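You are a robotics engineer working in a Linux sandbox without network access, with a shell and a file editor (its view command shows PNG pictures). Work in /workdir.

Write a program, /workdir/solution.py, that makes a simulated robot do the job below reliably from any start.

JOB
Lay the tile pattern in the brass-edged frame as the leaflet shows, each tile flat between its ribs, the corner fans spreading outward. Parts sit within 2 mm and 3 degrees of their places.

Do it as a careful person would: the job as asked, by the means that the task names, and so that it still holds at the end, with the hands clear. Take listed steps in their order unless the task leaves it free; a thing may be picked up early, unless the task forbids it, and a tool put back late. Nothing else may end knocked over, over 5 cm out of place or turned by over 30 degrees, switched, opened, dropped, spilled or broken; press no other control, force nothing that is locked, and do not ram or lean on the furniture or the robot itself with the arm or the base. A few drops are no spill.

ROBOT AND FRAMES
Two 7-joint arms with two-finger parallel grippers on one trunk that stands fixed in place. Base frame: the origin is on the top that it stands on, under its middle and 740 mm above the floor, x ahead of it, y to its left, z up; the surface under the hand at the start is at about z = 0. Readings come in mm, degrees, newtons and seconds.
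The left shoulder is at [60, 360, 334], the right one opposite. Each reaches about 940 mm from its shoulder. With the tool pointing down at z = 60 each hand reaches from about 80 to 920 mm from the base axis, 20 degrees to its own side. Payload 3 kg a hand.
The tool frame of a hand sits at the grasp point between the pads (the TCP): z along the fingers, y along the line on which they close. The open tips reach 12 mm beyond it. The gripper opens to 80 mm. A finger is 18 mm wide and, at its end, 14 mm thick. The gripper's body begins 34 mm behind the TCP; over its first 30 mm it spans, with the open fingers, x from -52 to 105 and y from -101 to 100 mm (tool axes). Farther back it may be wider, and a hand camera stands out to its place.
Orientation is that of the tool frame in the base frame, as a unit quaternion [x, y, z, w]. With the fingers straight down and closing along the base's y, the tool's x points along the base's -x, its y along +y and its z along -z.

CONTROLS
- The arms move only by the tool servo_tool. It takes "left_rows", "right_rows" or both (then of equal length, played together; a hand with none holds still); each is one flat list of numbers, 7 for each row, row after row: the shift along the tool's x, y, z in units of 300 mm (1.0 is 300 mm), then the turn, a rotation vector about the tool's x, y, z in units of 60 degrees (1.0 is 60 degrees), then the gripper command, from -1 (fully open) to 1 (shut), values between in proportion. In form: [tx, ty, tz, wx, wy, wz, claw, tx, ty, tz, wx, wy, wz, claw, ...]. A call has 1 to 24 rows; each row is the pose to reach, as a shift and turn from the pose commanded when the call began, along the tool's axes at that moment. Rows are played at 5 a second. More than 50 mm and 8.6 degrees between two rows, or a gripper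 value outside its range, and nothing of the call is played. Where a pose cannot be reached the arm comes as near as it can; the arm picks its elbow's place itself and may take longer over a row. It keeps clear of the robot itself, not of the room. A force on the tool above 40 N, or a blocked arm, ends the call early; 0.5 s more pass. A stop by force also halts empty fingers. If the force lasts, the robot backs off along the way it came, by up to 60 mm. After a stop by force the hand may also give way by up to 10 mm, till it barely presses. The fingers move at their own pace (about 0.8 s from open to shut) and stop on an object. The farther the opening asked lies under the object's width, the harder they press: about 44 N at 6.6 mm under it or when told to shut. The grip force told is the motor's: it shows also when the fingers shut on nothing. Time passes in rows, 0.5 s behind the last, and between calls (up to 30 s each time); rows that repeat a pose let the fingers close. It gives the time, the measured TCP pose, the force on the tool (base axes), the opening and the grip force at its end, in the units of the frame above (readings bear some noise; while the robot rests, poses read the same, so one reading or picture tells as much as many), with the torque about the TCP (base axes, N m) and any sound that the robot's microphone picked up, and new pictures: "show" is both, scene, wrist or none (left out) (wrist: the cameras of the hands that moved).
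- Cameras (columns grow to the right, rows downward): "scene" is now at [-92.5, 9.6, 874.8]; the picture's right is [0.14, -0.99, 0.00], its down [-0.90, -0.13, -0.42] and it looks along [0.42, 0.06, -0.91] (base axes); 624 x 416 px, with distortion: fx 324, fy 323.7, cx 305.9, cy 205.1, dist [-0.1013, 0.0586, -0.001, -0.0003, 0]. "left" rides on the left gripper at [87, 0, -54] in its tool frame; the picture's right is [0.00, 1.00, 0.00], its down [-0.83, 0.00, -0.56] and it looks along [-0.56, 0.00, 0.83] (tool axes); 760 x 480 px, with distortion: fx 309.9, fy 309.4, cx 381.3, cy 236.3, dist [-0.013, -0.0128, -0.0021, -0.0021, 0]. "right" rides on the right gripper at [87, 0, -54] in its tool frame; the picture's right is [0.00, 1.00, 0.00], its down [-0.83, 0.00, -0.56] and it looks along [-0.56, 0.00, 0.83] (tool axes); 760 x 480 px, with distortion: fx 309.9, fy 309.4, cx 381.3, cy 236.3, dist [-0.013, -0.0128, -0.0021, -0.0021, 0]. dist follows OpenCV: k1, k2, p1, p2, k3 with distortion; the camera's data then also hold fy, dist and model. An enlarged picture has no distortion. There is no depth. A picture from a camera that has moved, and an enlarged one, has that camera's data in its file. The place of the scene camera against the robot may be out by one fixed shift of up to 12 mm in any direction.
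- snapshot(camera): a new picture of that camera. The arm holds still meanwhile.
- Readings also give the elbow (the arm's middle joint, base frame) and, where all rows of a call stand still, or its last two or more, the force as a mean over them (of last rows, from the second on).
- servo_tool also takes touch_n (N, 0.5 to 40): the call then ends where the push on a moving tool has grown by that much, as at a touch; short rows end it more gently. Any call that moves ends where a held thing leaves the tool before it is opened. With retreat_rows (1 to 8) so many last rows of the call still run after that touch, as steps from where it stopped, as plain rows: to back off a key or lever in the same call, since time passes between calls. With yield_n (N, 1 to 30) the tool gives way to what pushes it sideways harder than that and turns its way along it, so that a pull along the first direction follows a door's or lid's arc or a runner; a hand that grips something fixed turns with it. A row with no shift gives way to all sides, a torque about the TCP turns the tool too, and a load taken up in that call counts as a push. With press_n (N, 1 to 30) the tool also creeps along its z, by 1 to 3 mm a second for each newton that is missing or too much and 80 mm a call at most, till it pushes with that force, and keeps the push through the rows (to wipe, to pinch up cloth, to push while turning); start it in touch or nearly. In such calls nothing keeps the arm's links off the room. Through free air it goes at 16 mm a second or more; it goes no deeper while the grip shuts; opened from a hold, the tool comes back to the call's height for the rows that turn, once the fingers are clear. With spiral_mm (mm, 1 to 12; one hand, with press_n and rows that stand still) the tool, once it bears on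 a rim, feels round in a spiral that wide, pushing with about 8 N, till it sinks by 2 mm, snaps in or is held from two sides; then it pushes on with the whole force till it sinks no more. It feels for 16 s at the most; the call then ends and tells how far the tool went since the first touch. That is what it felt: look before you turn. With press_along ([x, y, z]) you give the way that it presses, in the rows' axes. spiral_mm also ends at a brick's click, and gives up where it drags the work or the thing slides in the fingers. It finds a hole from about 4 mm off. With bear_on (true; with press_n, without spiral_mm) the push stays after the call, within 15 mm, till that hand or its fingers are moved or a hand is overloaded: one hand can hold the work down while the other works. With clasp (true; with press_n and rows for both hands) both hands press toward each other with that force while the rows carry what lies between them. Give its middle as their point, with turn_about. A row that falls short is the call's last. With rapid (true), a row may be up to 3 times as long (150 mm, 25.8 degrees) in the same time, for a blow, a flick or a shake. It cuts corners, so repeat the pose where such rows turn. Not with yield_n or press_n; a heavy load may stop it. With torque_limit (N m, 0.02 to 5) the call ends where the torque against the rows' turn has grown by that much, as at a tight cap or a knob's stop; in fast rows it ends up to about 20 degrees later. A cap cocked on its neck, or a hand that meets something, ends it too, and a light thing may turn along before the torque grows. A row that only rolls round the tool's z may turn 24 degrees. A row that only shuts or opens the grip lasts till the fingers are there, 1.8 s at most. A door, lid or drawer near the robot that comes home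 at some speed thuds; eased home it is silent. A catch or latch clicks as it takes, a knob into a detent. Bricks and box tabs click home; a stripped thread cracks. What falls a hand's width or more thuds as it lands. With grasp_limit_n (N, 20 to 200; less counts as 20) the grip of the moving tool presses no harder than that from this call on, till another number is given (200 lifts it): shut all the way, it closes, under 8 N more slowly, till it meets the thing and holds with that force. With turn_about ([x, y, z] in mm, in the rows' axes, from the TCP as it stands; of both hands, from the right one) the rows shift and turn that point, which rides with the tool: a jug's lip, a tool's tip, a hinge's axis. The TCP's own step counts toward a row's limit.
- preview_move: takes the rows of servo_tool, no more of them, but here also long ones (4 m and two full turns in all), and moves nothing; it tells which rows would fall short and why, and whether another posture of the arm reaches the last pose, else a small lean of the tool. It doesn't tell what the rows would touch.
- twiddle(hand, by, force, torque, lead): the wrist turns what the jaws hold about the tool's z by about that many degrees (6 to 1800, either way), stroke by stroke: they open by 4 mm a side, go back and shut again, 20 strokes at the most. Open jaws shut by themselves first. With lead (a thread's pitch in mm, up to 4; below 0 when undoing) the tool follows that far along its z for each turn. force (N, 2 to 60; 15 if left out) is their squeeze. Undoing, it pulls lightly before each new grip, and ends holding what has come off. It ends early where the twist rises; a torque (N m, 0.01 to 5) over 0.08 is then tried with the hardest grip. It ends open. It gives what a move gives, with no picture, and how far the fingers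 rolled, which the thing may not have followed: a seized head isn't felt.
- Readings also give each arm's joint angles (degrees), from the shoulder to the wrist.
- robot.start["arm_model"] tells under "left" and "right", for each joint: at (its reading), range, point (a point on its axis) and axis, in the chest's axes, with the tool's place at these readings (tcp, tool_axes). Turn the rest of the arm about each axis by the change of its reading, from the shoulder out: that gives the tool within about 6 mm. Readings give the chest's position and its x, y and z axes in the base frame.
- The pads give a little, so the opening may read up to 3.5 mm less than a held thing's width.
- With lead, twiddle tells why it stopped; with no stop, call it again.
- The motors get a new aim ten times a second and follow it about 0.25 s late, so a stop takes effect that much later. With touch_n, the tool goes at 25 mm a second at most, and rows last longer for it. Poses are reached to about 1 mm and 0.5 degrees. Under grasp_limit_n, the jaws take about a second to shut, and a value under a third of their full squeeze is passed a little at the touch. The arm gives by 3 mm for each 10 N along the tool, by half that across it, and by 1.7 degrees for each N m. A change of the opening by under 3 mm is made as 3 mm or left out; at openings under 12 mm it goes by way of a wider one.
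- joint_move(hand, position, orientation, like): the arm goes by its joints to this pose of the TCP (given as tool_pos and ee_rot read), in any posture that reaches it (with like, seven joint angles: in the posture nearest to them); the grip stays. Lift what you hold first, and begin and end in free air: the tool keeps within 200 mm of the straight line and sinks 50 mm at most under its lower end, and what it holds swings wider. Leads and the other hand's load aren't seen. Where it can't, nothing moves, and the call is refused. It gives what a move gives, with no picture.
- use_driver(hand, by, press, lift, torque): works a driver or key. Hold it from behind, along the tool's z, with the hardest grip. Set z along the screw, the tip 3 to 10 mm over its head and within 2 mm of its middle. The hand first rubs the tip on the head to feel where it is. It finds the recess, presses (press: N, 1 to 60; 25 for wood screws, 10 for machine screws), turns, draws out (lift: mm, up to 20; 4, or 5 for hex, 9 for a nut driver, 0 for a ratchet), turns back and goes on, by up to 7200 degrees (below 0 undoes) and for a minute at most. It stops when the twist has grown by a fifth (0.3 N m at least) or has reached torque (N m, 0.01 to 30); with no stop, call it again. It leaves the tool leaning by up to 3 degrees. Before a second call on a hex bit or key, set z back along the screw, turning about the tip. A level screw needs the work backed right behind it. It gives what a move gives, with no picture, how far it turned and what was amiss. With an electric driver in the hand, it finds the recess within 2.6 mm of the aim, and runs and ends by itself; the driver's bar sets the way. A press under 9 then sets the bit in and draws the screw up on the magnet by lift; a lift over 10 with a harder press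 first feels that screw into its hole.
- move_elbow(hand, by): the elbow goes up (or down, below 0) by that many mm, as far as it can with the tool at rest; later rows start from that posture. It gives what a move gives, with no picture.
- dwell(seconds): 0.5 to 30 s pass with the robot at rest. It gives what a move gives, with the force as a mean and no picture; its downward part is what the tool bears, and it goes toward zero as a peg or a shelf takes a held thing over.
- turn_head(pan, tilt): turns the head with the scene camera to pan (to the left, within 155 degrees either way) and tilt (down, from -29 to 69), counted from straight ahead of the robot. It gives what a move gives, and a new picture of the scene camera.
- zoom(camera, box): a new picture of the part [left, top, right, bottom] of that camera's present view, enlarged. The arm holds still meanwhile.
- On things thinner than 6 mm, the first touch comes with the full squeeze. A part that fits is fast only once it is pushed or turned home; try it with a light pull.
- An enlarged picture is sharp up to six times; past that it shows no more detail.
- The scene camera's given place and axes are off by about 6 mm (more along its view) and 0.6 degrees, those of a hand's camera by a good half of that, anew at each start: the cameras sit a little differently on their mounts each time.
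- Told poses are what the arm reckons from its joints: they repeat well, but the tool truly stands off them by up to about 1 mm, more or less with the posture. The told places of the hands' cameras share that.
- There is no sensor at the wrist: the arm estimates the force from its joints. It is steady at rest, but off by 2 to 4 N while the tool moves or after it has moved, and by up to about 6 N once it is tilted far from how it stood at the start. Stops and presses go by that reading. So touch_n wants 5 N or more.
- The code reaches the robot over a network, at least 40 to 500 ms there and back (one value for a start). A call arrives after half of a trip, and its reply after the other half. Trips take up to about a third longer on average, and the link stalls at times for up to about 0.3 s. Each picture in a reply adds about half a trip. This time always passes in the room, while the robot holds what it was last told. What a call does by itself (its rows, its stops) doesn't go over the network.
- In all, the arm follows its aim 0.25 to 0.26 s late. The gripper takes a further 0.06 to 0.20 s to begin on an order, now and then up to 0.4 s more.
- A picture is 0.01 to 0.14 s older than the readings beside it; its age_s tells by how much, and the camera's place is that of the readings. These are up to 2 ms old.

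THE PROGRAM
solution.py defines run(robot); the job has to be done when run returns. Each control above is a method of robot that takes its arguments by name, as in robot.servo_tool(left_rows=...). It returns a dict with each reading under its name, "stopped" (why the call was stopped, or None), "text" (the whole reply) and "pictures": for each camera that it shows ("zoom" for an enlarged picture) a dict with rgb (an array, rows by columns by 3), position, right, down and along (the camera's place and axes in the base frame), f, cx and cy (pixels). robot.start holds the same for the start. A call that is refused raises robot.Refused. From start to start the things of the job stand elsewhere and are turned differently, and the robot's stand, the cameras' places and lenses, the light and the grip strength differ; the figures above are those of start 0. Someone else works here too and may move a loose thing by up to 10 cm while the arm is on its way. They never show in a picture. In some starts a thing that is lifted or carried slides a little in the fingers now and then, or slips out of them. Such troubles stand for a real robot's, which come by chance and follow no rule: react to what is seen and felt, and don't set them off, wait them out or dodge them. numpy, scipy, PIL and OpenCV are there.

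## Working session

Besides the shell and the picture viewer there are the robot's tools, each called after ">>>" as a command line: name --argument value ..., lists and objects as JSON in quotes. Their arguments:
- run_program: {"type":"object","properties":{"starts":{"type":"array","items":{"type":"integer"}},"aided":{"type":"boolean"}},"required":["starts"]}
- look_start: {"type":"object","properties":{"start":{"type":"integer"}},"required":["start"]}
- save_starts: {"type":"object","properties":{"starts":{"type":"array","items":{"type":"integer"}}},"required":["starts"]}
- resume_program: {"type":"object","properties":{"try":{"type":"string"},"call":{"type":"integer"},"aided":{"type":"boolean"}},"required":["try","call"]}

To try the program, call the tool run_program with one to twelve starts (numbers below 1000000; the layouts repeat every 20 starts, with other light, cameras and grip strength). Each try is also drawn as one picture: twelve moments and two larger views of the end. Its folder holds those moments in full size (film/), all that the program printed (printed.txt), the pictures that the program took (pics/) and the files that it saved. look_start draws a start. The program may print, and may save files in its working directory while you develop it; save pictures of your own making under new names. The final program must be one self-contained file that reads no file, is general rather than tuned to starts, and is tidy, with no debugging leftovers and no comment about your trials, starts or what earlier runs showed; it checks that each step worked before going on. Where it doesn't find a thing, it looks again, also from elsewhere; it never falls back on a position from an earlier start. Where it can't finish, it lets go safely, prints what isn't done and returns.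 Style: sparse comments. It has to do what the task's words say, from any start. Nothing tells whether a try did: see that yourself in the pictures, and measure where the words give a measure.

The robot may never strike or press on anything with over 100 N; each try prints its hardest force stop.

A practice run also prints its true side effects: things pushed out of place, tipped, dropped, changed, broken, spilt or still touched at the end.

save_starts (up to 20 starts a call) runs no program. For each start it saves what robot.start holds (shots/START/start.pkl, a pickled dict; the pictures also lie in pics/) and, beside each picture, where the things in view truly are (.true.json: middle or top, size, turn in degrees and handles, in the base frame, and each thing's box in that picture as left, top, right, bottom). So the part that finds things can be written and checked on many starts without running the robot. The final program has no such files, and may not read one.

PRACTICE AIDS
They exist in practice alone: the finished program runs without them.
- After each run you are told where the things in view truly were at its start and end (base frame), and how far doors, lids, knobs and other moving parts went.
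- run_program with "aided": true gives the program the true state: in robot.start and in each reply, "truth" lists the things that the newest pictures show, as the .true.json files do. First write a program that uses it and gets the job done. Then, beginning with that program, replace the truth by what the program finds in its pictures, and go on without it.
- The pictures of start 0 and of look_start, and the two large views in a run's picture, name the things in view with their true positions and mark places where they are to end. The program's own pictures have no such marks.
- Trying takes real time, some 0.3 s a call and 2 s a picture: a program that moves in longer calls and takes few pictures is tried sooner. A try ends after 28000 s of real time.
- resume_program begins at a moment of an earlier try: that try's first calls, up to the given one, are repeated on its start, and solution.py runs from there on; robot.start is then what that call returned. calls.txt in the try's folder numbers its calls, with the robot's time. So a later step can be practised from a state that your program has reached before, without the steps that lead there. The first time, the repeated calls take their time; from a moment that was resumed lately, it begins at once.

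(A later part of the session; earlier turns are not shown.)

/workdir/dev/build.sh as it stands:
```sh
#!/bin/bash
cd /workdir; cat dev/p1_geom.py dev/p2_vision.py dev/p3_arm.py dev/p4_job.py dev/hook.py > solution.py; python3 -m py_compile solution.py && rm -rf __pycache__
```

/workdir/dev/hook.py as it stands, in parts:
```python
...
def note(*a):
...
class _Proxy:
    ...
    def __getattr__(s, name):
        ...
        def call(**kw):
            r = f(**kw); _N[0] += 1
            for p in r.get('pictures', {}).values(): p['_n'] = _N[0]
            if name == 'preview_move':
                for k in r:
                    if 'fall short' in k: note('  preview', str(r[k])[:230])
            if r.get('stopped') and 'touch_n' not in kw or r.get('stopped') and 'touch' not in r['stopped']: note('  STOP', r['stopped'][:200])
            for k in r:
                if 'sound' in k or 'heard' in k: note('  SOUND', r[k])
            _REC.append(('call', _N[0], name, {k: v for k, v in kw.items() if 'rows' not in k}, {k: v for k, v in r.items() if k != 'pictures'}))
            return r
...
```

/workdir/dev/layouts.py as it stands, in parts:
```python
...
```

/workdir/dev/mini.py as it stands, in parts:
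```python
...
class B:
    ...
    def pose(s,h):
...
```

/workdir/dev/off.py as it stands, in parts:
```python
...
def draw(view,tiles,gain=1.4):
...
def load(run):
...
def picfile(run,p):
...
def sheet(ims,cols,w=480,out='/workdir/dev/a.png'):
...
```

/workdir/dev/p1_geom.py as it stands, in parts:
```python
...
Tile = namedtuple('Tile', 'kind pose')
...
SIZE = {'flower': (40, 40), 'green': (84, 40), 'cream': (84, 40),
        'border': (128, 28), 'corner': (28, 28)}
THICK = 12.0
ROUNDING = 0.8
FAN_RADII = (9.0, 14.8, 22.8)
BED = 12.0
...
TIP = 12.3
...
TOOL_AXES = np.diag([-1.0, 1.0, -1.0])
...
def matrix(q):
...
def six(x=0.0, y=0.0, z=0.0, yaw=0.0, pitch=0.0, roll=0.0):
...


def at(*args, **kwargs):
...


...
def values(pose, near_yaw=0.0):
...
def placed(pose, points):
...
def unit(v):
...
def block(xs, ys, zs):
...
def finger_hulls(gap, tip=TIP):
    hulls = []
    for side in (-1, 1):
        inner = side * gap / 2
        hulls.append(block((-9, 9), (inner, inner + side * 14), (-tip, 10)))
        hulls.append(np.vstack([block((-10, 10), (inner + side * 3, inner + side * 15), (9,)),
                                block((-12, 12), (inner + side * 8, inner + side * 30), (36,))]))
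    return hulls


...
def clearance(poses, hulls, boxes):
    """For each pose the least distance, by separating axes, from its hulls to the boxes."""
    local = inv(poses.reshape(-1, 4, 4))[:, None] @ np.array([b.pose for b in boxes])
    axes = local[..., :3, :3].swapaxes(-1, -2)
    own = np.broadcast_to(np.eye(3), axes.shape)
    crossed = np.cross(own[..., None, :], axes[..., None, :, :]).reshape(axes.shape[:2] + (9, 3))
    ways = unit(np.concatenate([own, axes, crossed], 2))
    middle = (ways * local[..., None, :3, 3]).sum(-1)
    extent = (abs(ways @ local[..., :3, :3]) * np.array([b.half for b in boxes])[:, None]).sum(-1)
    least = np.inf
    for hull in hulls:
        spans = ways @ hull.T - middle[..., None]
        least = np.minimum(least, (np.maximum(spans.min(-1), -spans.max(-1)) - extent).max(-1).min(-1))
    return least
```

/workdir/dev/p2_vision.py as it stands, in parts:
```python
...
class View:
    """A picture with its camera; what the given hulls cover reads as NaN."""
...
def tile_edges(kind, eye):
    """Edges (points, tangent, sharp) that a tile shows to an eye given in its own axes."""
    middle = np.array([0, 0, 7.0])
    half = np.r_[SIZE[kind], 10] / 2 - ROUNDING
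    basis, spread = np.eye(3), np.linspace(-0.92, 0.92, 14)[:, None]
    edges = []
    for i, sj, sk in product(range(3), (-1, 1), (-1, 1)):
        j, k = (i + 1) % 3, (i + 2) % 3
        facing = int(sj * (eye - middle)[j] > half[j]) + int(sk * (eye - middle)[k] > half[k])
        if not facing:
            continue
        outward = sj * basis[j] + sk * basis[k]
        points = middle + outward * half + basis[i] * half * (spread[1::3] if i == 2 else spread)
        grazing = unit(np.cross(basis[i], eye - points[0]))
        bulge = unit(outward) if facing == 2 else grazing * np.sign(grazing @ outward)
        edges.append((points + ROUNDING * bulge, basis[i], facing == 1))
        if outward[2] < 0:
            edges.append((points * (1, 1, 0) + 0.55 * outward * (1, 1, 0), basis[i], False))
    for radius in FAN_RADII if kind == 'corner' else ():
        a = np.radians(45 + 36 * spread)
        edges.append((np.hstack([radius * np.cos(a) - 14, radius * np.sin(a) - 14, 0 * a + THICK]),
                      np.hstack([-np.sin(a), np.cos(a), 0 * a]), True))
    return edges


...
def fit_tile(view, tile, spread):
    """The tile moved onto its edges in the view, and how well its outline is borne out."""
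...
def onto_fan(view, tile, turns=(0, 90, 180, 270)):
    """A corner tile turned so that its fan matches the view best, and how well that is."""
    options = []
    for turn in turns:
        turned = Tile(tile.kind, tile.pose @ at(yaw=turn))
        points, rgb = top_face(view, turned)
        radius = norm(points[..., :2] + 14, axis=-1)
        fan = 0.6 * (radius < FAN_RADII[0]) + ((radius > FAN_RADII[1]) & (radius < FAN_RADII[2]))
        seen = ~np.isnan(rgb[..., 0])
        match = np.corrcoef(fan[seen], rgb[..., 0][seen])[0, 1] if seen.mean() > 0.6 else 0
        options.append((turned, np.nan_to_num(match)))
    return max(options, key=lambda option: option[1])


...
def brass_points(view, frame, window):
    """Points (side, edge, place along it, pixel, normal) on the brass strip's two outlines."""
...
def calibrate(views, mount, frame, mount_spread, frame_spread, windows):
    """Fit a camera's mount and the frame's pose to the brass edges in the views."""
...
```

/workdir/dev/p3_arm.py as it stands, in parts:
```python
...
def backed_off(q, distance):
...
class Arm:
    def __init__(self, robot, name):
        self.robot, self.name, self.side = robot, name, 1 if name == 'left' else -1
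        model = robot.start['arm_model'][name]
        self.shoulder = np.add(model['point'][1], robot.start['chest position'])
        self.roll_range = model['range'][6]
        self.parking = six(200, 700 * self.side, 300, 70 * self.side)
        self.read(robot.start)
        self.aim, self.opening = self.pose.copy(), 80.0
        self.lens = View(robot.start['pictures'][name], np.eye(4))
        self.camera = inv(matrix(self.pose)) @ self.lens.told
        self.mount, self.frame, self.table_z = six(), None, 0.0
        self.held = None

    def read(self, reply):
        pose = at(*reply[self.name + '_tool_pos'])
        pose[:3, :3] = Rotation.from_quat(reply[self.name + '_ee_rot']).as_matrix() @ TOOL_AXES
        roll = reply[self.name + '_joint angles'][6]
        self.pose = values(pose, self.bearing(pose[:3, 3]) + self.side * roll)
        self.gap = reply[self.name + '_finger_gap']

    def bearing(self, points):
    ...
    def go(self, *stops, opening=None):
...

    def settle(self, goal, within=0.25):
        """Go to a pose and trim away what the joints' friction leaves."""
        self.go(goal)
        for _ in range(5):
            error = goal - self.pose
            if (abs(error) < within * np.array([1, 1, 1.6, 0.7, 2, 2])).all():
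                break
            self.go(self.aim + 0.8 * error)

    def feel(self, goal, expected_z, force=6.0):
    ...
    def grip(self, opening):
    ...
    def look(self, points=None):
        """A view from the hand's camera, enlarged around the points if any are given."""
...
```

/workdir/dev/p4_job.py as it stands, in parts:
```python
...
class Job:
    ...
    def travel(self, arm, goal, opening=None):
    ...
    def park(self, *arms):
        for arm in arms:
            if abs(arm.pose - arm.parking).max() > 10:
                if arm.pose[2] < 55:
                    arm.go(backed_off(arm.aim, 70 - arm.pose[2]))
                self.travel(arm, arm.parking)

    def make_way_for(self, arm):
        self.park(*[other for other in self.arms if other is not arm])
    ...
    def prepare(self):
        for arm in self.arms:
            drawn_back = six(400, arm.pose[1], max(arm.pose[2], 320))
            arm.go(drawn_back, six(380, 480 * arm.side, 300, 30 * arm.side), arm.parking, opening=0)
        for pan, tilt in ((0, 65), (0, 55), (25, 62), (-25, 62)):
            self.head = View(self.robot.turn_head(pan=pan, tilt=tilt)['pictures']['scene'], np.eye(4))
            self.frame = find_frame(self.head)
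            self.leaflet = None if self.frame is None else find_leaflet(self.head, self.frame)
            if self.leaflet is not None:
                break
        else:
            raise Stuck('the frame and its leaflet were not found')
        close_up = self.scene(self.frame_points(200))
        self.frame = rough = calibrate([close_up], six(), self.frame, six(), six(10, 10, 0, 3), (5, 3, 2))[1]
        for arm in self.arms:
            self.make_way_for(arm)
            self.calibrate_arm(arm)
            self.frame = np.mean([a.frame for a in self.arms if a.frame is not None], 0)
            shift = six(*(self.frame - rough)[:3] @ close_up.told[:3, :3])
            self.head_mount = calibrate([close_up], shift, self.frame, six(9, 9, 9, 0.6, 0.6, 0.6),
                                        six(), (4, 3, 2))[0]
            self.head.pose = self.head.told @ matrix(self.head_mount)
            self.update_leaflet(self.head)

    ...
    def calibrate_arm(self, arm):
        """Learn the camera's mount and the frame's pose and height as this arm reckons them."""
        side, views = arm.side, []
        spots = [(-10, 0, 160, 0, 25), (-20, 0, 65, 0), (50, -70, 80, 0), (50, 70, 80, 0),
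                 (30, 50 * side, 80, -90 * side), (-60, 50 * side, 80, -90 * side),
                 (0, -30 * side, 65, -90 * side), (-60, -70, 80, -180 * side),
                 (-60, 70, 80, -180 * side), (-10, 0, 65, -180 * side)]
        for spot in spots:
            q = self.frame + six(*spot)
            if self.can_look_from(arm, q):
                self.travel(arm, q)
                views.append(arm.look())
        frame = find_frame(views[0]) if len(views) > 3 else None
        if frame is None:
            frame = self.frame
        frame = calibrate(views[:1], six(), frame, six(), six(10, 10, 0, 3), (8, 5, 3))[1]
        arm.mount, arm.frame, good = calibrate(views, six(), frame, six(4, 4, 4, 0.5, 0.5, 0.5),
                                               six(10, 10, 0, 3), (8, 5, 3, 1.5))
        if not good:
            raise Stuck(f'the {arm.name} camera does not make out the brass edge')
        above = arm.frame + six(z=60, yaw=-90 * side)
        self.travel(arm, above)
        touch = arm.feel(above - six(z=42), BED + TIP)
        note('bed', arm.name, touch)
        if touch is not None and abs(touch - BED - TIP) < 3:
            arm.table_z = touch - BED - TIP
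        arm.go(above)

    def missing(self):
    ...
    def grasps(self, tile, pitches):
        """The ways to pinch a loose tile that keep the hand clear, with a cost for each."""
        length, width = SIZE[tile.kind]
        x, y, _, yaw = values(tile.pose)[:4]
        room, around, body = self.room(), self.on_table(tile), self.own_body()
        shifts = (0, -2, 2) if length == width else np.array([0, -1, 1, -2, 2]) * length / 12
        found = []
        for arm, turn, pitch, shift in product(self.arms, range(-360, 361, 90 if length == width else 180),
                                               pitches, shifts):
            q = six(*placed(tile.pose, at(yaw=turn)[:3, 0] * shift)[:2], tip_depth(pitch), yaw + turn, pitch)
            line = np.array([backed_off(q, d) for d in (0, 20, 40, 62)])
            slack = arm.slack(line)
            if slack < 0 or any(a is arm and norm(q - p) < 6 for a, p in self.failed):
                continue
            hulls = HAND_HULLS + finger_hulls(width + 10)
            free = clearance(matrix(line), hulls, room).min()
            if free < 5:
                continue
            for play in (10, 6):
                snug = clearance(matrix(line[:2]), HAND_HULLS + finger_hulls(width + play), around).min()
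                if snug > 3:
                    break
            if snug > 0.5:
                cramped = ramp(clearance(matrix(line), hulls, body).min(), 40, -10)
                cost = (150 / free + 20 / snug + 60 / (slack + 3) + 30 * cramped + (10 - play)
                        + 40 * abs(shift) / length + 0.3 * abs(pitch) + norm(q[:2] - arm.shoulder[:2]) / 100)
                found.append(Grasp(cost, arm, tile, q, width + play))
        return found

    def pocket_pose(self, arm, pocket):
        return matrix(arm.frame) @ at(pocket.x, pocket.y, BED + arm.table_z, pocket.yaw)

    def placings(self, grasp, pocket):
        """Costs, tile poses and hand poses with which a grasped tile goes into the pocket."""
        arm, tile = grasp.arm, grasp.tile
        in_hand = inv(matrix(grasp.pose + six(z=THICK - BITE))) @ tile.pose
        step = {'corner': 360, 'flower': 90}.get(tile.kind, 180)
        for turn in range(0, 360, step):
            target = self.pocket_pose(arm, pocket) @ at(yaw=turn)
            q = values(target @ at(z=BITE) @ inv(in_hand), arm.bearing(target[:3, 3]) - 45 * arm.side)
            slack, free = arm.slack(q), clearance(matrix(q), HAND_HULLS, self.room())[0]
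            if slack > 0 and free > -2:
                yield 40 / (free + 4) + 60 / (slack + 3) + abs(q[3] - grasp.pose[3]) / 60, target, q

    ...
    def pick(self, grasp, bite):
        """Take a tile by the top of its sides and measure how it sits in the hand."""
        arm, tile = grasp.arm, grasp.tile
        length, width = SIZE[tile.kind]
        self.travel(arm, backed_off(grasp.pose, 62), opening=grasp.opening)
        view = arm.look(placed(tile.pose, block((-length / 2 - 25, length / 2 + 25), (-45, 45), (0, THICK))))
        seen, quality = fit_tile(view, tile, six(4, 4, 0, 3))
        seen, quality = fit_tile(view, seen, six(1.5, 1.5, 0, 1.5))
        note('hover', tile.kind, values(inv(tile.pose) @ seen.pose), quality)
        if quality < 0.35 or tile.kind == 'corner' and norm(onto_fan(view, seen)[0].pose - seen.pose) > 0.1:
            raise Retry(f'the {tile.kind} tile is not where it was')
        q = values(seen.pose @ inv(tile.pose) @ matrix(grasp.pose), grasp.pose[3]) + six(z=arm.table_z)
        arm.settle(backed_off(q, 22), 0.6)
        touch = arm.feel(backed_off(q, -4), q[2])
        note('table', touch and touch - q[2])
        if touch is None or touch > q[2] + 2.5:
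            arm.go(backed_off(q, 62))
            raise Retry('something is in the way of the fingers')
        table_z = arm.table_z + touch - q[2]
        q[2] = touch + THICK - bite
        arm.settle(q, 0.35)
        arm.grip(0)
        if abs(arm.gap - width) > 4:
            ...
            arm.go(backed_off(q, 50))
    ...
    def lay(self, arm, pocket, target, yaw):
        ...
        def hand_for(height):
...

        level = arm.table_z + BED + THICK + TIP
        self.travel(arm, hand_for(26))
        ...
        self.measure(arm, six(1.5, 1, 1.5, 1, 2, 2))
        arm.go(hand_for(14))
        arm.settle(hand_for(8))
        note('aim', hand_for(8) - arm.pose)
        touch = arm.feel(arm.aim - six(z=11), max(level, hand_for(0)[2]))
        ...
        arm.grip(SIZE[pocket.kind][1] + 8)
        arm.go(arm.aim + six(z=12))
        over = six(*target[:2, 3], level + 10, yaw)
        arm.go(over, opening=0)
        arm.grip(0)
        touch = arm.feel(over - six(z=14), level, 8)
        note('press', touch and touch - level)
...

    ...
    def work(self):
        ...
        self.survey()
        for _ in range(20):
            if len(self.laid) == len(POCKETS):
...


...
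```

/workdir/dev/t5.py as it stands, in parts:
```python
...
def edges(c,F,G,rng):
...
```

```bash
cd /workdir; cat runs/011_start3/pics/132_left.json | head -c 700; echo; cat > dev/t13.py <<'E'
exec(open('/workdir/dev/off.py').read())
def postviews(run):
    R=load(run); cals=[r for r in R if r[0]=='cal' and len(r[2])>3]
    cal={}
    for r in cals: cal['left' if 'left' in picfile(run,r[2][0][0]) else 'right']=r
    st=None
    for r in R:
        if r[0]!='call': continue
        if r[2]=='servo_tool': st=r[4]
        if r[2]=='snapshot' and r[3]['camera']!='scene':
            h=r[3]['camera']; f=picfile(run,r[1]); p=json.load(open(f[:-4]+'.json')); p['rgb']=cv2.imread(f)[...,::-1]
            H=at(*st[h+'_tool_pos']); H[:3,:3]=Rotation.from_quat(st[h+'_ee_rot']).as_matrix()@TOOL_AXES
            m,F,_=cal[h][4]
            yield r[1],h,View(p,matrix(m),[placed(H,u+np.sign(u-u.mean(0))*2) for u in finger_hulls(st[h+'_finger_gap'],9.3)]),m,F,H,st[h+'_joint angles']
if __name__=='__main__':
  ims=[]
  for n,h,v,m,F,H,j in postviews(sys.argv[1]):
    _,F2,ok=calibrate([v],m,F,six(),six(1,1,.5,.3),(2.5,1.5))
    E=brass_points(v,F2,1.5)
    print(n,h,(values(H)-F)[:4].round(),(F2-F)[:4],np.bincount((E[:,0]*2+(E[:,1]>1)).astype(int),minlength=8),j[2])
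    if n>75:
        im=draw(v,[])
        for e in E: cv2.circle(im,(int(e[3]),int(e[4])),1,(255,255,0),-1)
        ims.append(im)
  sheet(ims[:9],3,600)
E
python3 dev/t13.py 011_start3
```

```text
{"position": [321.5, -0.5, 126.6], "right": [-0.0021, 1.0, 0.0047], "down": [0.8273, -0.0009, 0.5617], "along": [0.5617, 0.0051, -0.8273], "f": 309.9, "cx": 381.3, "cy": 236.3, "fy": 309.4, "dist": [-0.013, -0.0128, -0.0021, -0.0021, 0], "model": "radial", "age_s": 0.022}
7 left [  0.   7. 159.   1.] [-0.27  0.13  0.2   0.02] [17 15 46 46 46 17 45 46] 14.5
10 left [-9.  6. 66.  0.] [ 0.85  0.    0.11 -0.06] [15 17 41 39 46 23 42 46] 6.6
13 left [ 61. -64.  80.   0.] [-0.49 -0.02  0.27 -0.13] [44 36 22 20  0  0 32 32] 6.6
16 left [61. 77. 80.  0.] [-0.89  0.36  0.49  0.01] [44 46 32 32  0  0 14 13] 5.5
19 left [ 41.  56.  80. -90.] [-0.16 -0.1   0.03  0.05] [42 42 46 46 44 13 12  0] 22.4
22 left [-49.  56.  80. -90.] [-0.2  -0.09  0.28 -0.08] [42 46 46 45 35 32 18 17] 25.7
25 left [ 11. -24.  65. -90.] [-0.17 -0.31 -0.17 -0.14] [40 42  0  0 40 10 27 11] 21.8
28 left [ -50.  -63.   80. -179.] [-0.08  0.12 -0.13 -0.24] [ 0  0 23 21 43 21 36 19] 40.9
31 left [ -49.   77.   80. -179.] [ 0.43  0.01 -0.29 -0.42] [ 0  0 35 35 41 13 22 19] 45.6
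34 left [   1.    6.   65. -179.] [ 0.33 -0.24 -0.02  0.43] [46  9 39 46 21  2 46 41] 37.5
42 right [ -8.   0. 160.  -0.] [ 0.12 -0.16  0.22  0.09] [15 13 46 46 46 17 45 46] 22.0
45 right [-19.   0.  65.  -0.] [ 0.42  0.06  0.08 -0.04] [14 11 42 41 46 46 42 46] 11.9
48 right [ 51. -71.  80.  -0.] [-0.52 -0.16  0.13 -0.  ] [43 23 18 17  0  0 34 34] 11.2
51 right [51. 70. 80. -0.] [-0.46  0.03 -0.07  0.11] [44 46 34 34  0  0 18 16] 11.7
54 right [ 30. -51.  80.  90.] [ 0.37 -0.16  0.34  0.01] [46 44 13 13 42 41 46 46] 28.7
57 right [-60. -50.  80.  90.] [-0.23  0.17  0.26  0.06] [42 25 20 12 33 36 46 46] 32.2
60 right [ 0. 30. 65. 90.] [-0.12 -0.34  0.06 -0.01] [38 37 28 17 37 40  0  0] 27.1
63 right [ -59.  -70.   80. -180.] [ 0.13  0.04 -0.16 -0.17] [ 0  0 17 14 43 25 32 19] 50.3
66 right [ -60.   70.   80. -180.] [-0.16  0.12 -0.14 -0.07] [ 0  0 32 32 44 46 18  0] 44.7
69 right [  -9.   -1.   65. -180.] [-0.11 -0.15 -0.04  0.1 ] [ 0  0 43 46 24  5 41 29] 42.3
112 left [-0.  1. 77. -0.] [ 0.06  0.18  0.02 -0.04] [25 10 43 41 46 17 42 46] 18.9
143 right [-45.  22.  76.  90.] [-0.09  0.05  0.16  0.08] [33 17 26 16 40 42  0  0] 19.6
170 right [ 44. -22.  76.  90.] [0.22 0.19 0.14 0.01] [46 46 18 19 42 25 46 46] 19.5
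207 left [-22. -44.  77.   0.] [-0.78 -0.22 -0.14 -0.14] [20  0 43 42 46 46 45 46] -28.6
241 left [21. 44. 78.  0.] [-0.58 -0.1   0.2  -0.07] [27 24 42 39  0  0 36 34] -29.2
271 right [ -0. -82.  76.   0.] [ 0.16 -0.22  0.08 -0.02] [32  1 26 22 17  2 36 34] 7.6
305 left [-1. 82. 77.  0.] [0.21 0.92 0.41 0.15] [30 30 35 33 35 16  0  0] -6.8
334 right [-83.  -1.  77.  90.] [-0.26 -0.91  0.66  0.01] [25  2  3  5 36 34 19  2] 40.8
373 right [83. -1. 76. 90.] [ 1.23 -0.19  0.19  0.06] [31 33  3  5  3  0 21  1] 40.3
400 right [ 82. -82.  76.   0.] [-0.62 -0.54  0.41  0.03] [ 4  7  5  4  0  0 27 26] 24.0
```

View /workdir/dev/a.png

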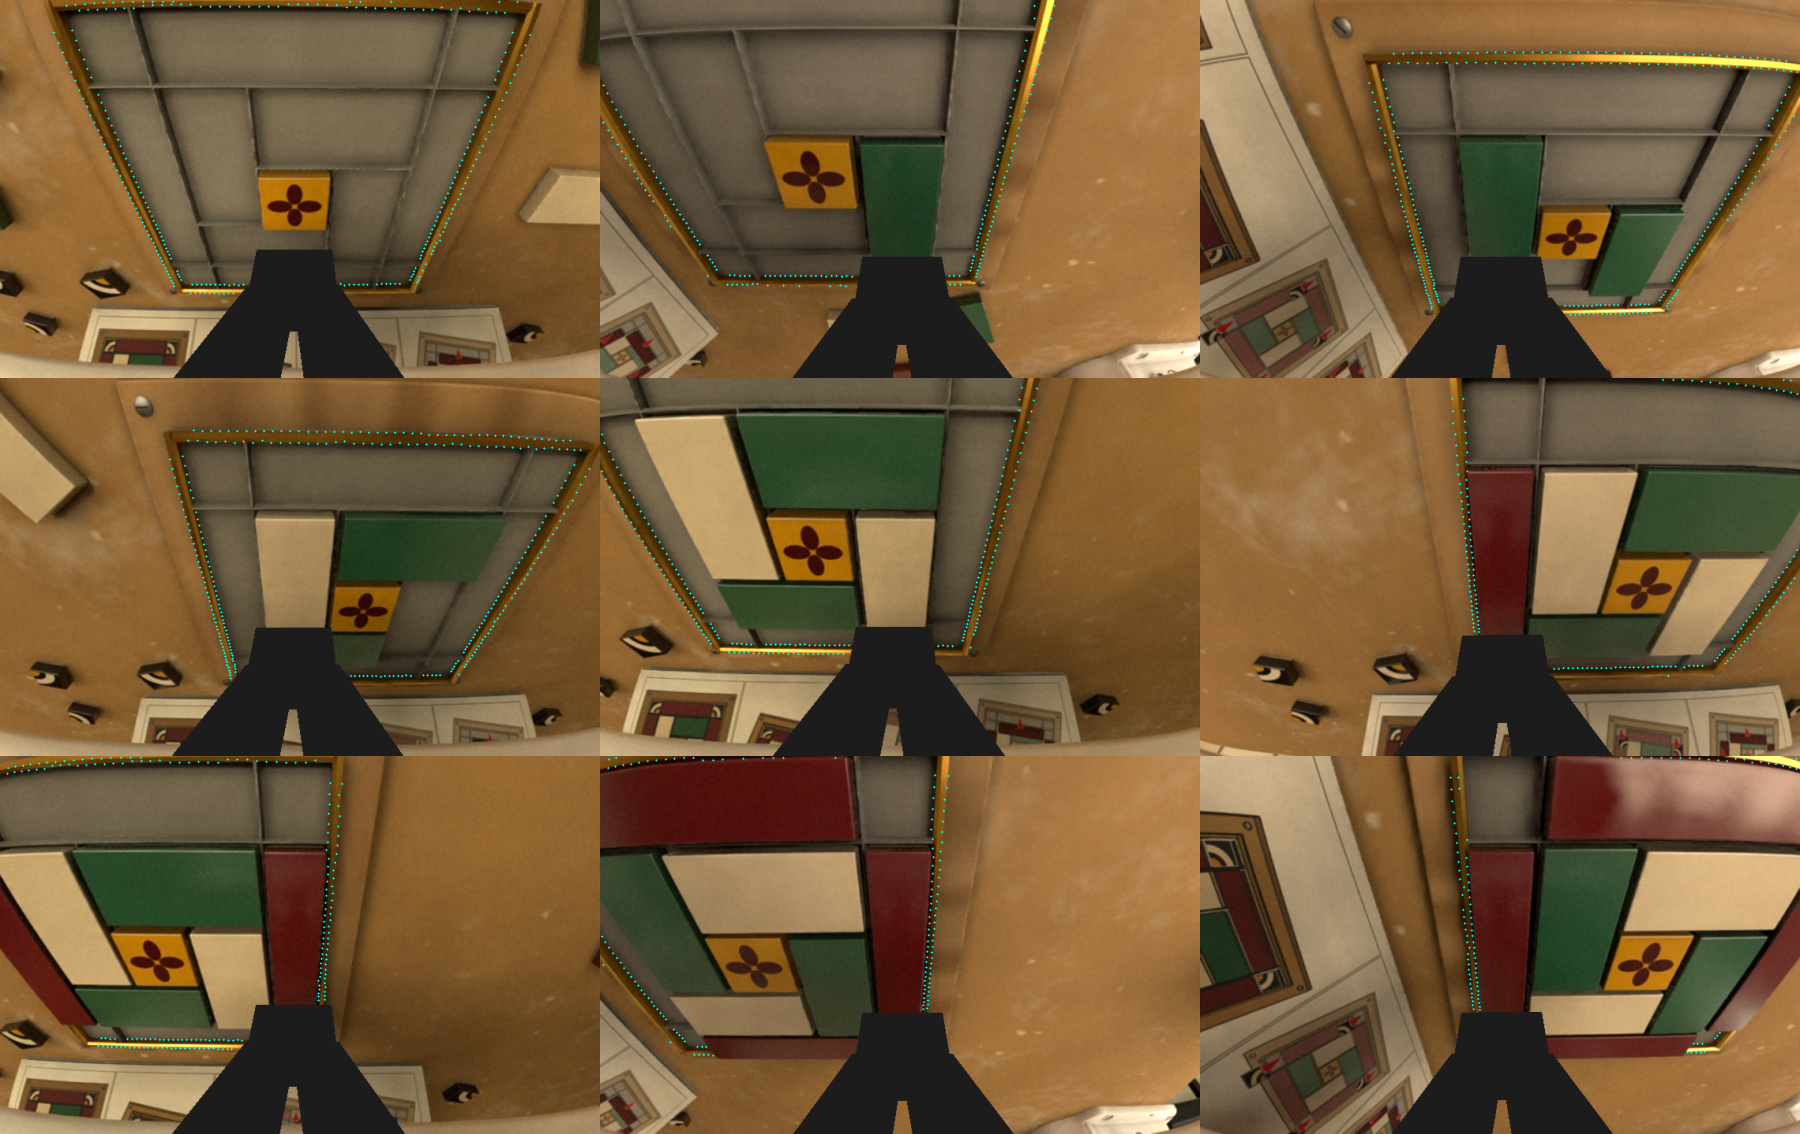

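```bash
cd /workdir; cat > dev/ed.py <<'E'
def edit(path,*pairs):
    s=open('/workdir/dev/'+path).read()
    for a,b in pairs:
        assert s.count(a)==1,(path,s.count(a),a)
        s=s.replace(a,b)
    open('/workdir/dev/'+path,'w').write(s)
E
python3 - <<'E'
import sys; sys.path.insert(0,'dev'); from ed import edit
edit('p1_geom.py',
("FAN_RADII = (9.0, 14.8, 22.8)","FAN_CENTRE, FAN_RADII = -13.0, (9.0, 14.8, 22.7)"),
("    ways = unit(np.concatenate([own, axes, crossed], 2))\n","    ways = unit(np.concatenate([own, axes, crossed], 2) + (0, 0, 1e-6))\n"),
("""        hulls.append(block((-9, 9), (inner, inner + side * 14), (-tip, 10)))
        hulls.append(np.vstack([block((-10, 10), (inner + side * 3, inner + side * 15), (9,)),
                                block((-12, 12), (inner + side * 8, inner + side * 30), (36,))]))
""","""        hulls.append(np.vstack([block((-9, 9), (inner, inner + side * 14), (-tip,)),
                                block((-9, 9), (inner, inner + side * 15.5), (10,))]))
        hulls.append(np.vstack([block((-10, 10), (inner + side * 3, inner + side * 17), (8,)),
                                block((-12, 12), (inner + side * 8, inner + side * 33), (36,))]))
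"""))
edit('p2_vision.py',
("""        edges.append((np.hstack([radius * np.cos(a) - 14, radius * np.sin(a) - 14, 0 * a + THICK]),
                      np.hstack([-np.sin(a), np.cos(a), 0 * a]), True))
""","""        arc = np.hstack([np.cos(a), np.sin(a), 0 * a])
        edges.append((radius * arc + (FAN_CENTRE, FAN_CENTRE, THICK), np.cross(basis[2], arc), True))
"""),
("norm(points[..., :2] + 14, axis=-1)","norm(points[..., :2] - FAN_CENTRE, axis=-1)"))
edit('p3_arm.py',
("self.mount, self.frame, self.table_z = six(), None, 0.0\n        self.held = None","self.mount, self.frame = six(), None\n        self.held, self.parked_joints = None, None"),
("""        roll = reply[self.name + '_joint angles'][6]
        self.pose = values(pose, self.bearing(pose[:3, 3]) + self.side * roll)
""","""        self.joints = list(reply[self.name + '_joint angles'])
        self.pose = values(pose, self.bearing(pose[:3, 3]) + self.side * self.joints[6])
"""),
("""    def settle(self, goal, within=0.25):
        \"\"\"Go to a pose and trim away what the joints' friction leaves.\"\"\"
        self.go(goal)
        for _ in range(5):
            error = goal - self.pose
            if (abs(error) < within * np.array([1, 1, 1.6, 0.7, 2, 2])).all():
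                break
            self.go(self.aim + 0.8 * error)
""","""    def settle(self, goal, within):
        \"\"\"Go to a pose and trim away what the joints' friction leaves.\"\"\"
        self.go(goal)
        for _ in range(4):
            error = goal - self.pose
            if (abs(error) < within).all():
                break
            self.go(self.aim + 0.7 * error)

    def untwist(self):
        \"\"\"While parked, bring the elbow back to the posture that it first had there.\"\"\"
        if self.parked_joints is None:
            self.parked_joints = self.joints
        elif abs(self.joints[0] - self.parked_joints[0]) > 8:
            turn = Rotation.from_matrix(matrix(self.parking)[:3, :3] @ TOOL_AXES).as_quat()
            try:
                self.read(self.robot.joint_move(hand=self.name, position=self.parking[:3].tolist(),
                                                orientation=turn.tolist(), like=self.parked_joints))
                self.aim = self.pose.copy()
            except self.robot.Refused:
                pass
            note('untwist', self.name, np.round(self.joints), self.pose)
"""))
edit('p4_job.py',
("""                self.travel(arm, arm.parking)
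""","""                self.travel(arm, arm.parking)
                arm.untwist()
"""),
("arm.parking, opening=0)\n","arm.parking, opening=0)\n            arm.untwist()\n"),
("""        arm.mount, arm.frame, good = calibrate(views, six(), frame, six(4, 4, 4, 0.5, 0.5, 0.5),
                                               six(10, 10, 0, 3), (8, 5, 3, 1.5))
""","""        spreads = six(5, 5, 8, 0.5, 0.5, 0.5), six(10, 10, 0, 3)
        mount, frame, good = calibrate(views, six(), frame, *spreads, (8, 5, 3))
"""),
("above = arm.frame + six(z=60, yaw=-90 * side)","above = frame + six(z=55, yaw=-90 * side)"),
("above - six(z=42)","above - six(z=37)"),
("""            arm.table_z = touch - BED - TIP
        arm.go(above)
""","""            frame[2] = touch - BED - TIP
        arm.go(above)
        arm.mount, arm.frame, _ = calibrate(views, mount, frame, *spreads, (2.5, 1.5))
"""),
("at(pocket.x, pocket.y, BED + arm.table_z, pocket.yaw)","at(pocket.x, pocket.y, BED, pocket.yaw)"),
("seen, quality = fit_tile(view, tile, six(4, 4, 0, 3))\n        seen, quality = fit_tile(view, seen, six(1.5, 1.5, 0, 1.5))",
 "seen, quality = fit_tile(view, Tile(tile.kind, at(z=arm.frame[2]) @ tile.pose), six(4, 4, 0, 3))\n        seen, quality = fit_tile(view, seen, six(1.5, 1.5, 0.3, 1.5))"),
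("grasp.pose[3]) + six(z=arm.table_z)","grasp.pose[3])"),
("arm.settle(backed_off(q, 22), 0.6)","arm.settle(backed_off(q, 22), six(1, 1, 3, 1, 1.5, 1.5))"),
("table_z = arm.table_z + touch - q[2]","table_z = seen.pose[2, 3] + touch - q[2]"),
("arm.settle(q, 0.35)","arm.settle(q, six(1.5, 0.8, 0.5, 1, 1, 1))"),
("level = arm.table_z + BED","level = arm.frame[2] + BED"),
("""        arm.go(hand_for(14))
        arm.settle(hand_for(8))
""","""        arm.settle(hand_for(8), six(0.35, 0.35, 1, 14 / SIZE[pocket.kind][0] + 0.1, 0.7, 0.7))
"""),
("""        arm.go(arm.aim + six(z=12))
        over = six(*target[:2, 3], level + 10, yaw)
        arm.go(over, opening=0)
        arm.grip(0)
""","""        over = six(*target[:2, 3], level + 10, yaw)
        arm.go(arm.aim + six(z=8), over)
        arm.grip(0)
"""),
("        arm.look()\n        self.laid","        if abs((touch or 0) - level) > 1: arm.look()\n        self.laid"),
("+ norm(q[:2] - arm.shoulder[:2]) / 100)","+ norm(q[:2] - arm.shoulder[:2]) / 70\n                        + 2 * (abs(arm.pose[1]) > 650))"),
)
edit('hook.py',("if r.get('stopped') and 'touch_n' not in kw or r.get('stopped') and 'touch' not in r['stopped']:","if r.get('stopped') and 'as much as was asked' not in r['stopped']:"))
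E
sed -i 's/for _ in range(20):/for _ in range(19):/' dev/p4_job.py; dev/build.sh
```

```text
(no output)
```

>>> run_program --starts '[0,1,7,10,17,2]'

```text
start 0: the program ran to its end; ended at 330 s after 206 calls; force stops 0; side effects: none; picture: runs/012_start0/film.png
truly, at the start (base frame, mm): flower tile middle [385.0, 229.0, 6.0], turned -138.0 degrees; oblong tile middle [199.0, 280.0, 6.0], turned -74.0 degrees; border tile middle [203.0, 367.0, 6.0], turned 7.0 degrees; corner tile middle [360.0, -139.0, 6.0], turned -79.0 degrees; oblong tile middle [123.0, -53.0, 6.0], turned -84.0 degrees; border tile middle [354.0, 428.0, 6.0], turned -58.0 degrees; corner tile middle [362.0, -200.0, 6.0], turned 38.0 degrees; oblong tile middle [282.0, -146.0, 6.0], turned -62.0 degrees; border tile middle [327.0, -277.0, 6.0], turned -7.0 degrees; corner tile middle [449.0, 379.0, 6.0], turned -102.0 degrees; oblong tile middle [292.0, 237.0, 6.0], turned -77.0 degrees; border tile middle [357.0, -358.0, 6.0], turned 14.0 degrees; corner tile middle [433.0, -223.0, 6.0], turned 81.0 degrees; leaflet middle [547.0, 42.0, 133.0], turned -90.0 degrees
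truly, at the end (base frame, mm): flower tile middle [300.0, 51.0, 21.0], turned -180.0 degrees; oblong tile middle [352.0, 27.0, 30.0], turned -84.0 degrees; border tile middle [203.0, 367.0, 6.0], turned 7.0 degrees; corner tile middle [360.0, -139.0, 6.0], turned -79.0 degrees; oblong tile middle [123.0, -53.0, 6.0], turned -84.0 degrees; border tile middle [354.0, 428.0, 6.0], turned -58.0 degrees; corner tile middle [362.0, -200.0, 6.0], turned 38.0 degrees; oblong tile middle [328.0, -19.0, 24.0], turned -81.0 degrees; border tile middle [327.0, -277.0, 6.0], turned -7.0 degrees; corner tile middle [449.0, 379.0, 6.0], turned -102.0 degrees; oblong tile middle [292.0, 237.0, 6.0], turned -77.0 degrees; border tile middle [357.0, -358.0, 6.0], turned 14.0 degrees; corner tile middle [433.0, -223.0, 6.0], turned 81.0 degrees; leaflet middle [547.0, 42.0, 133.0], turned -90.0 degrees
Not finished: the left arm stopped: the arm fell short

start 1: the program ran to its end; ended at 232 s after 141 calls; force stops 0; side effects: none; picture: runs/012_start1/film.png
truly, at the start (base frame, mm): flower tile middle [413.0, 344.0, 6.0], turned -122.0 degrees; oblong tile middle [180.0, 363.0, 6.0], turned -59.0 degrees; border tile middle [318.0, 486.0, 6.0], turned 12.0 degrees; corner tile middle [342.0, -53.0, 6.0], turned -156.0 degrees; oblong tile middle [131.0, 31.0, 6.0], turned 118.0 degrees; border tile middle [389.0, 579.0, 6.0], turned 28.0 degrees; corner tile middle [451.0, -118.0, 6.0], turned -4.0 degrees; oblong tile middle [238.0, -45.0, 6.0], turned -115.0 degrees; border tile middle [235.0, -182.0, 6.0], turned -6.0 degrees; corner tile middle [485.0, 460.0, 6.0], turned -120.0 degrees; oblong tile middle [307.0, 400.0, 6.0], turned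 161.0 degrees; border tile middle [322.0, -261.0, 6.0], turned -9.0 degrees; corner tile middle [315.0, -107.0, 6.0], turned 72.0 degrees; leaflet middle [554.0, 150.0, 133.0], turned -90.0 degrees
truly, at the end (base frame, mm): flower tile middle [305.0, 150.0, 18.0], turned -90.0 degrees; oblong tile middle [180.0, 363.0, 6.0], turned -59.0 degrees; border tile middle [318.0, 486.0, 6.0], turned 12.0 degrees; corner tile middle [342.0, -53.0, 6.0], turned -156.0 degrees; oblong tile middle [131.0, 31.0, 6.0], turned 118.0 degrees; border tile middle [389.0, 579.0, 6.0], turned 28.0 degrees; corner tile middle [451.0, -118.0, 6.0], turned -4.0 degrees; oblong tile middle [349.0, 128.0, 18.0], turned -90.0 degrees; border tile middle [235.0, -182.0, 6.0], turned -6.0 degrees; corner tile middle [485.0, 460.0, 6.0], turned -120.0 degrees; oblong tile middle [307.0, 400.0, 6.0], turned 161.0 degrees; border tile middle [322.0, -261.0, 6.0], turned -9.0 degrees; corner tile middle [315.0, -107.0, 6.0], turned 72.0 degrees
Not finished: no way to take a green tile

start 7: the program ran to its end; ended at 679 s after 458 calls; force stops 0; side effects: none; picture: runs/012_start7/film.png
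truly, at the start (base frame, mm): flower tile middle [470.0, 115.0, 6.0], turned 77.0 degrees; oblong tile middle [246.0, 71.0, 6.0], turned -99.0 degrees; border tile middle [411.0, 299.0, 6.0], turned 1.0 degrees; corner tile middle [493.0, -222.0, 6.0], turned -15.0 degrees; oblong tile middle [217.0, -244.0, 6.0], turned -101.0 degrees; border tile middle [479.0, 358.0, 6.0], turned -11.0 degrees; corner tile middle [596.0, -310.0, 6.0], turned -94.0 degrees; oblong tile middle [426.0, -280.0, 6.0], turned -77.0 degrees; border tile middle [286.0, -361.0, 6.0], turned -16.0 degrees; corner tile middle [572.0, 216.0, 6.0], turned -89.0 degrees; oblong tile middle [410.0, 203.0, 6.0], turned -102.0 degrees; border tile middle [352.0, -456.0, 6.0], turned -27.0 degrees; corner tile middle [660.0, -318.0, 6.0], turned 68.0 degrees; leaflet middle [654.0, -50.0, 133.0], turned -90.0 degrees
truly, at the end (base frame, mm): flower tile middle [405.0, -50.0, 18.0], turned 89.0 degrees; oblong tile middle [448.0, -72.0, 18.0], turned -90.0 degrees; border tile middle [406.0, 32.0, 18.0], turned 0.0 degrees; corner tile middle [486.0, 32.0, 18.0], turned 0.0 degrees; oblong tile middle [427.0, -7.0, 18.0], turned 0.0 degrees; border tile middle [406.0, -132.0, 18.0], turned 0.0 degrees; corner tile middle [486.0, -133.0, 18.0], turned -90.0 degrees; oblong tile middle [361.0, -28.0, 18.0], turned -90.0 degrees; border tile middle [487.0, -49.0, 18.0], turned -90.0 degrees; corner tile middle [323.0, -132.0, 18.0], turned -179.0 degrees; oblong tile middle [383.0, -94.0, 18.0], turned 0.0 degrees; border tile middle [323.0, -51.0, 18.0], turned 90.0 degrees; corner tile middle [323.0, 31.0, 18.0], turned 90.0 degrees

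start 10: the program ran to its end; ended at 461 s after 324 calls; force stops 0; side effects: none; picture: runs/012_start10/film.png
truly, at the start (base frame, mm): flower tile middle [352.0, 180.0, 6.0], turned -92.0 degrees; oblong tile middle [191.0, 146.0, 6.0], turned 135.0 degrees; border tile middle [362.0, 283.0, 6.0], turned -11.0 degrees; corner tile middle [441.0, -225.0, 6.0], turned -68.0 degrees; oblong tile middle [241.0, -288.0, 6.0], turned -63.0 degrees; border tile middle [378.0, 362.0, 6.0], turned -22.0 degrees; corner tile middle [460.0, -352.0, 6.0], turned 46.0 degrees; oblong tile middle [342.0, -249.0, 6.0], turned -96.0 degrees; border tile middle [247.0, -390.0, 6.0], turned -14.0 degrees; corner tile middle [574.0, 192.0, 6.0], turned -33.0 degrees; oblong tile middle [287.0, 182.0, 6.0], turned -104.0 degrees; border tile middle [280.0, -484.0, 6.0], turned 154.0 degrees; corner tile middle [412.0, -450.0, 6.0], turned -136.0 degrees; leaflet middle [599.0, -65.0, 133.0], turned -91.0 degrees
truly, at the end (base frame, mm): flower tile middle [356.0, -50.0, 18.0], turned -90.0 degrees; oblong tile middle [399.0, -72.0, 18.0], turned 90.0 degrees; border tile middle [362.0, 283.0, 6.0], turned -11.0 degrees; corner tile middle [441.0, -225.0, 6.0], turned -68.0 degrees; oblong tile middle [241.0, -288.0, 6.0], turned -63.0 degrees; border tile middle [378.0, 362.0, 6.0], turned -22.0 degrees; corner tile middle [460.0, -352.0, 6.0], turned 46.0 degrees; oblong tile middle [311.0, -29.0, 18.0], turned -90.0 degrees; border tile middle [247.0, -390.0, 6.0], turned -14.0 degrees; corner tile middle [574.0, 192.0, 6.0], turned -33.0 degrees; oblong tile middle [315.0, 18.0, 29.0], turned -158.0 degrees; border tile middle [280.0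, -484.0, 6.0], turned 154.0 degrees; corner tile middle [412.0, -450.0, 6.0], turned -136.0 degrees
Not finished: no way to take a cream tile

start 17: the program ran to its end; ended at 621 s after 427 calls; force stops 2, the hardest at 40 N; side effects: none; picture: runs/012_start17/film.png
truly, at the start (base frame, mm): flower tile middle [398.0, 238.0, 6.0], turned 89.0 degrees; oblong tile middle [129.0, 217.0, 6.0], turned -85.0 degrees; border tile middle [250.0, 315.0, 6.0], turned -11.0 degrees; corner tile middle [337.0, -188.0, 6.0], turned 85.0 degrees; oblong tile middle [119.0, -154.0, 6.0], turned -120.0 degrees; border tile middle [247.0, 404.0, 6.0], turned 26.0 degrees; corner tile middle [458.0, -272.0, 6.0], turned -75.0 degrees; oblong tile middle [247.0, -213.0, 6.0], turned -57.0 degrees; border tile middle [255.0, -312.0, 6.0], turned 3.0 degrees; corner tile middle [339.0, 179.0, 6.0], turned 149.0 degrees; oblong tile middle [242.0, 200.0, 6.0], turned -89.0 degrees; border tile middle [401.0, -406.0, 6.0], turned -10.0 degrees; corner tile middle [566.0, -244.0, 6.0], turned 94.0 degrees; leaflet middle [554.0, 0.0, 133.0], turned -90.0 degrees
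truly, at the end (base frame, mm): flower tile middle [306.0, 0.0, 18.0], turned 89.0 degrees; oblong tile middle [359.0, 128.0, 22.0], turned -99.0 degrees; border tile middle [250.0, 315.0, 6.0], turned -11.0 degrees; corner tile middle [337.0, -188.0, 6.0], turned 85.0 degrees; oblong tile middle [119.0, -154.0, 6.0], turned -120.0 degrees; border tile middle [247.0, 404.0, 6.0], turned 26.0 degrees; corner tile middle [458.0, -272.0, 6.0], turned -75.0 degrees; oblong tile middle [260.0, 22.0, 18.0], turned -90.0 degrees; border tile middle [255.0, -312.0, 6.0], turned 3.0 degrees; corner tile middle [339.0, 179.0, 6.0], turned 150.0 degrees; oblong tile middle [242.0, 200.0, 6.0], turned -89.0 degrees; border tile middle [401.0, -406.0, 6.0], turned -10.0 degrees; corner tile middle [566.0, -244.0, 6.0], turned 94.0 degrees

start 2: the program ran to its end; ended at 367 s after 262 calls; force stops 0; side effects: none; picture: runs/012_start2/film.png
truly, at the start (base frame, mm): flower tile middle [431.0, 372.0, 6.0], turned -116.0 degrees; oblong tile middle [246.0, 368.0, 6.0], turned -111.0 degrees; border tile middle [394.0, 454.0, 6.0], turned -3.0 degrees; corner tile middle [492.0, -24.0, 6.0], turned -59.0 degrees; oblong tile middle [364.0, -58.0, 6.0], turned -94.0 degrees; border tile middle [318.0, 566.0, 6.0], turned 29.0 degrees; corner tile middle [546.0, -102.0, 6.0], turned 35.0 degrees; oblong tile middle [429.0, -57.0, 6.0], turned -91.0 degrees; border tile middle [402.0, -169.0, 6.0], turned -10.0 degrees; corner tile middle [544.0, 449.0, 6.0], turned 179.0 degrees; oblong tile middle [342.0, 358.0, 6.0], turned -110.0 degrees; border tile middle [390.0, -252.0, 6.0], turned 19.0 degrees; corner tile middle [525.0, -153.0, 6.0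], turned -89.0 degrees; leaflet middle [654.0, 150.0, 133.0], turned -90.0 degrees
truly, at the end (base frame, mm): flower tile middle [405.0, 151.0, 18.0], turned -90.0 degrees; oblong tile middle [361.0, 173.0, 18.0], turned -90.0 degrees; border tile middle [394.0, 454.0, 6.0], turned -3.0 degrees; corner tile middle [492.0, -24.0, 6.0], turned -59.0 degrees; oblong tile middle [382.0, 92.0, 24.0], turned -172.0 degrees; border tile middle [318.0, 566.0, 6.0], turned 29.0 degrees; corner tile middle [546.0, -102.0, 6.0], turned 35.0 degrees; oblong tile middle [449.0, 128.0, 18.0], turned -90.0 degrees; border tile middle [402.0, -169.0, 6.0], turned -10.0 degrees; corner tile middle [544.0, 449.0, 6.0], turned 179.0 degrees; oblong tile middle [385.0, 112.0, 32.0], turned 180.0 degrees; border tile middle [390.0, -252.0, 6.0], turned 19.0 degrees; corner tile middle [525.0, -153.0, 6.0], turned -89.0 degrees; leaflet middle [654.0, 150.0, 133.0], turned -90.0 degrees
Not finished: the right arm stopped: the arm fell short
```

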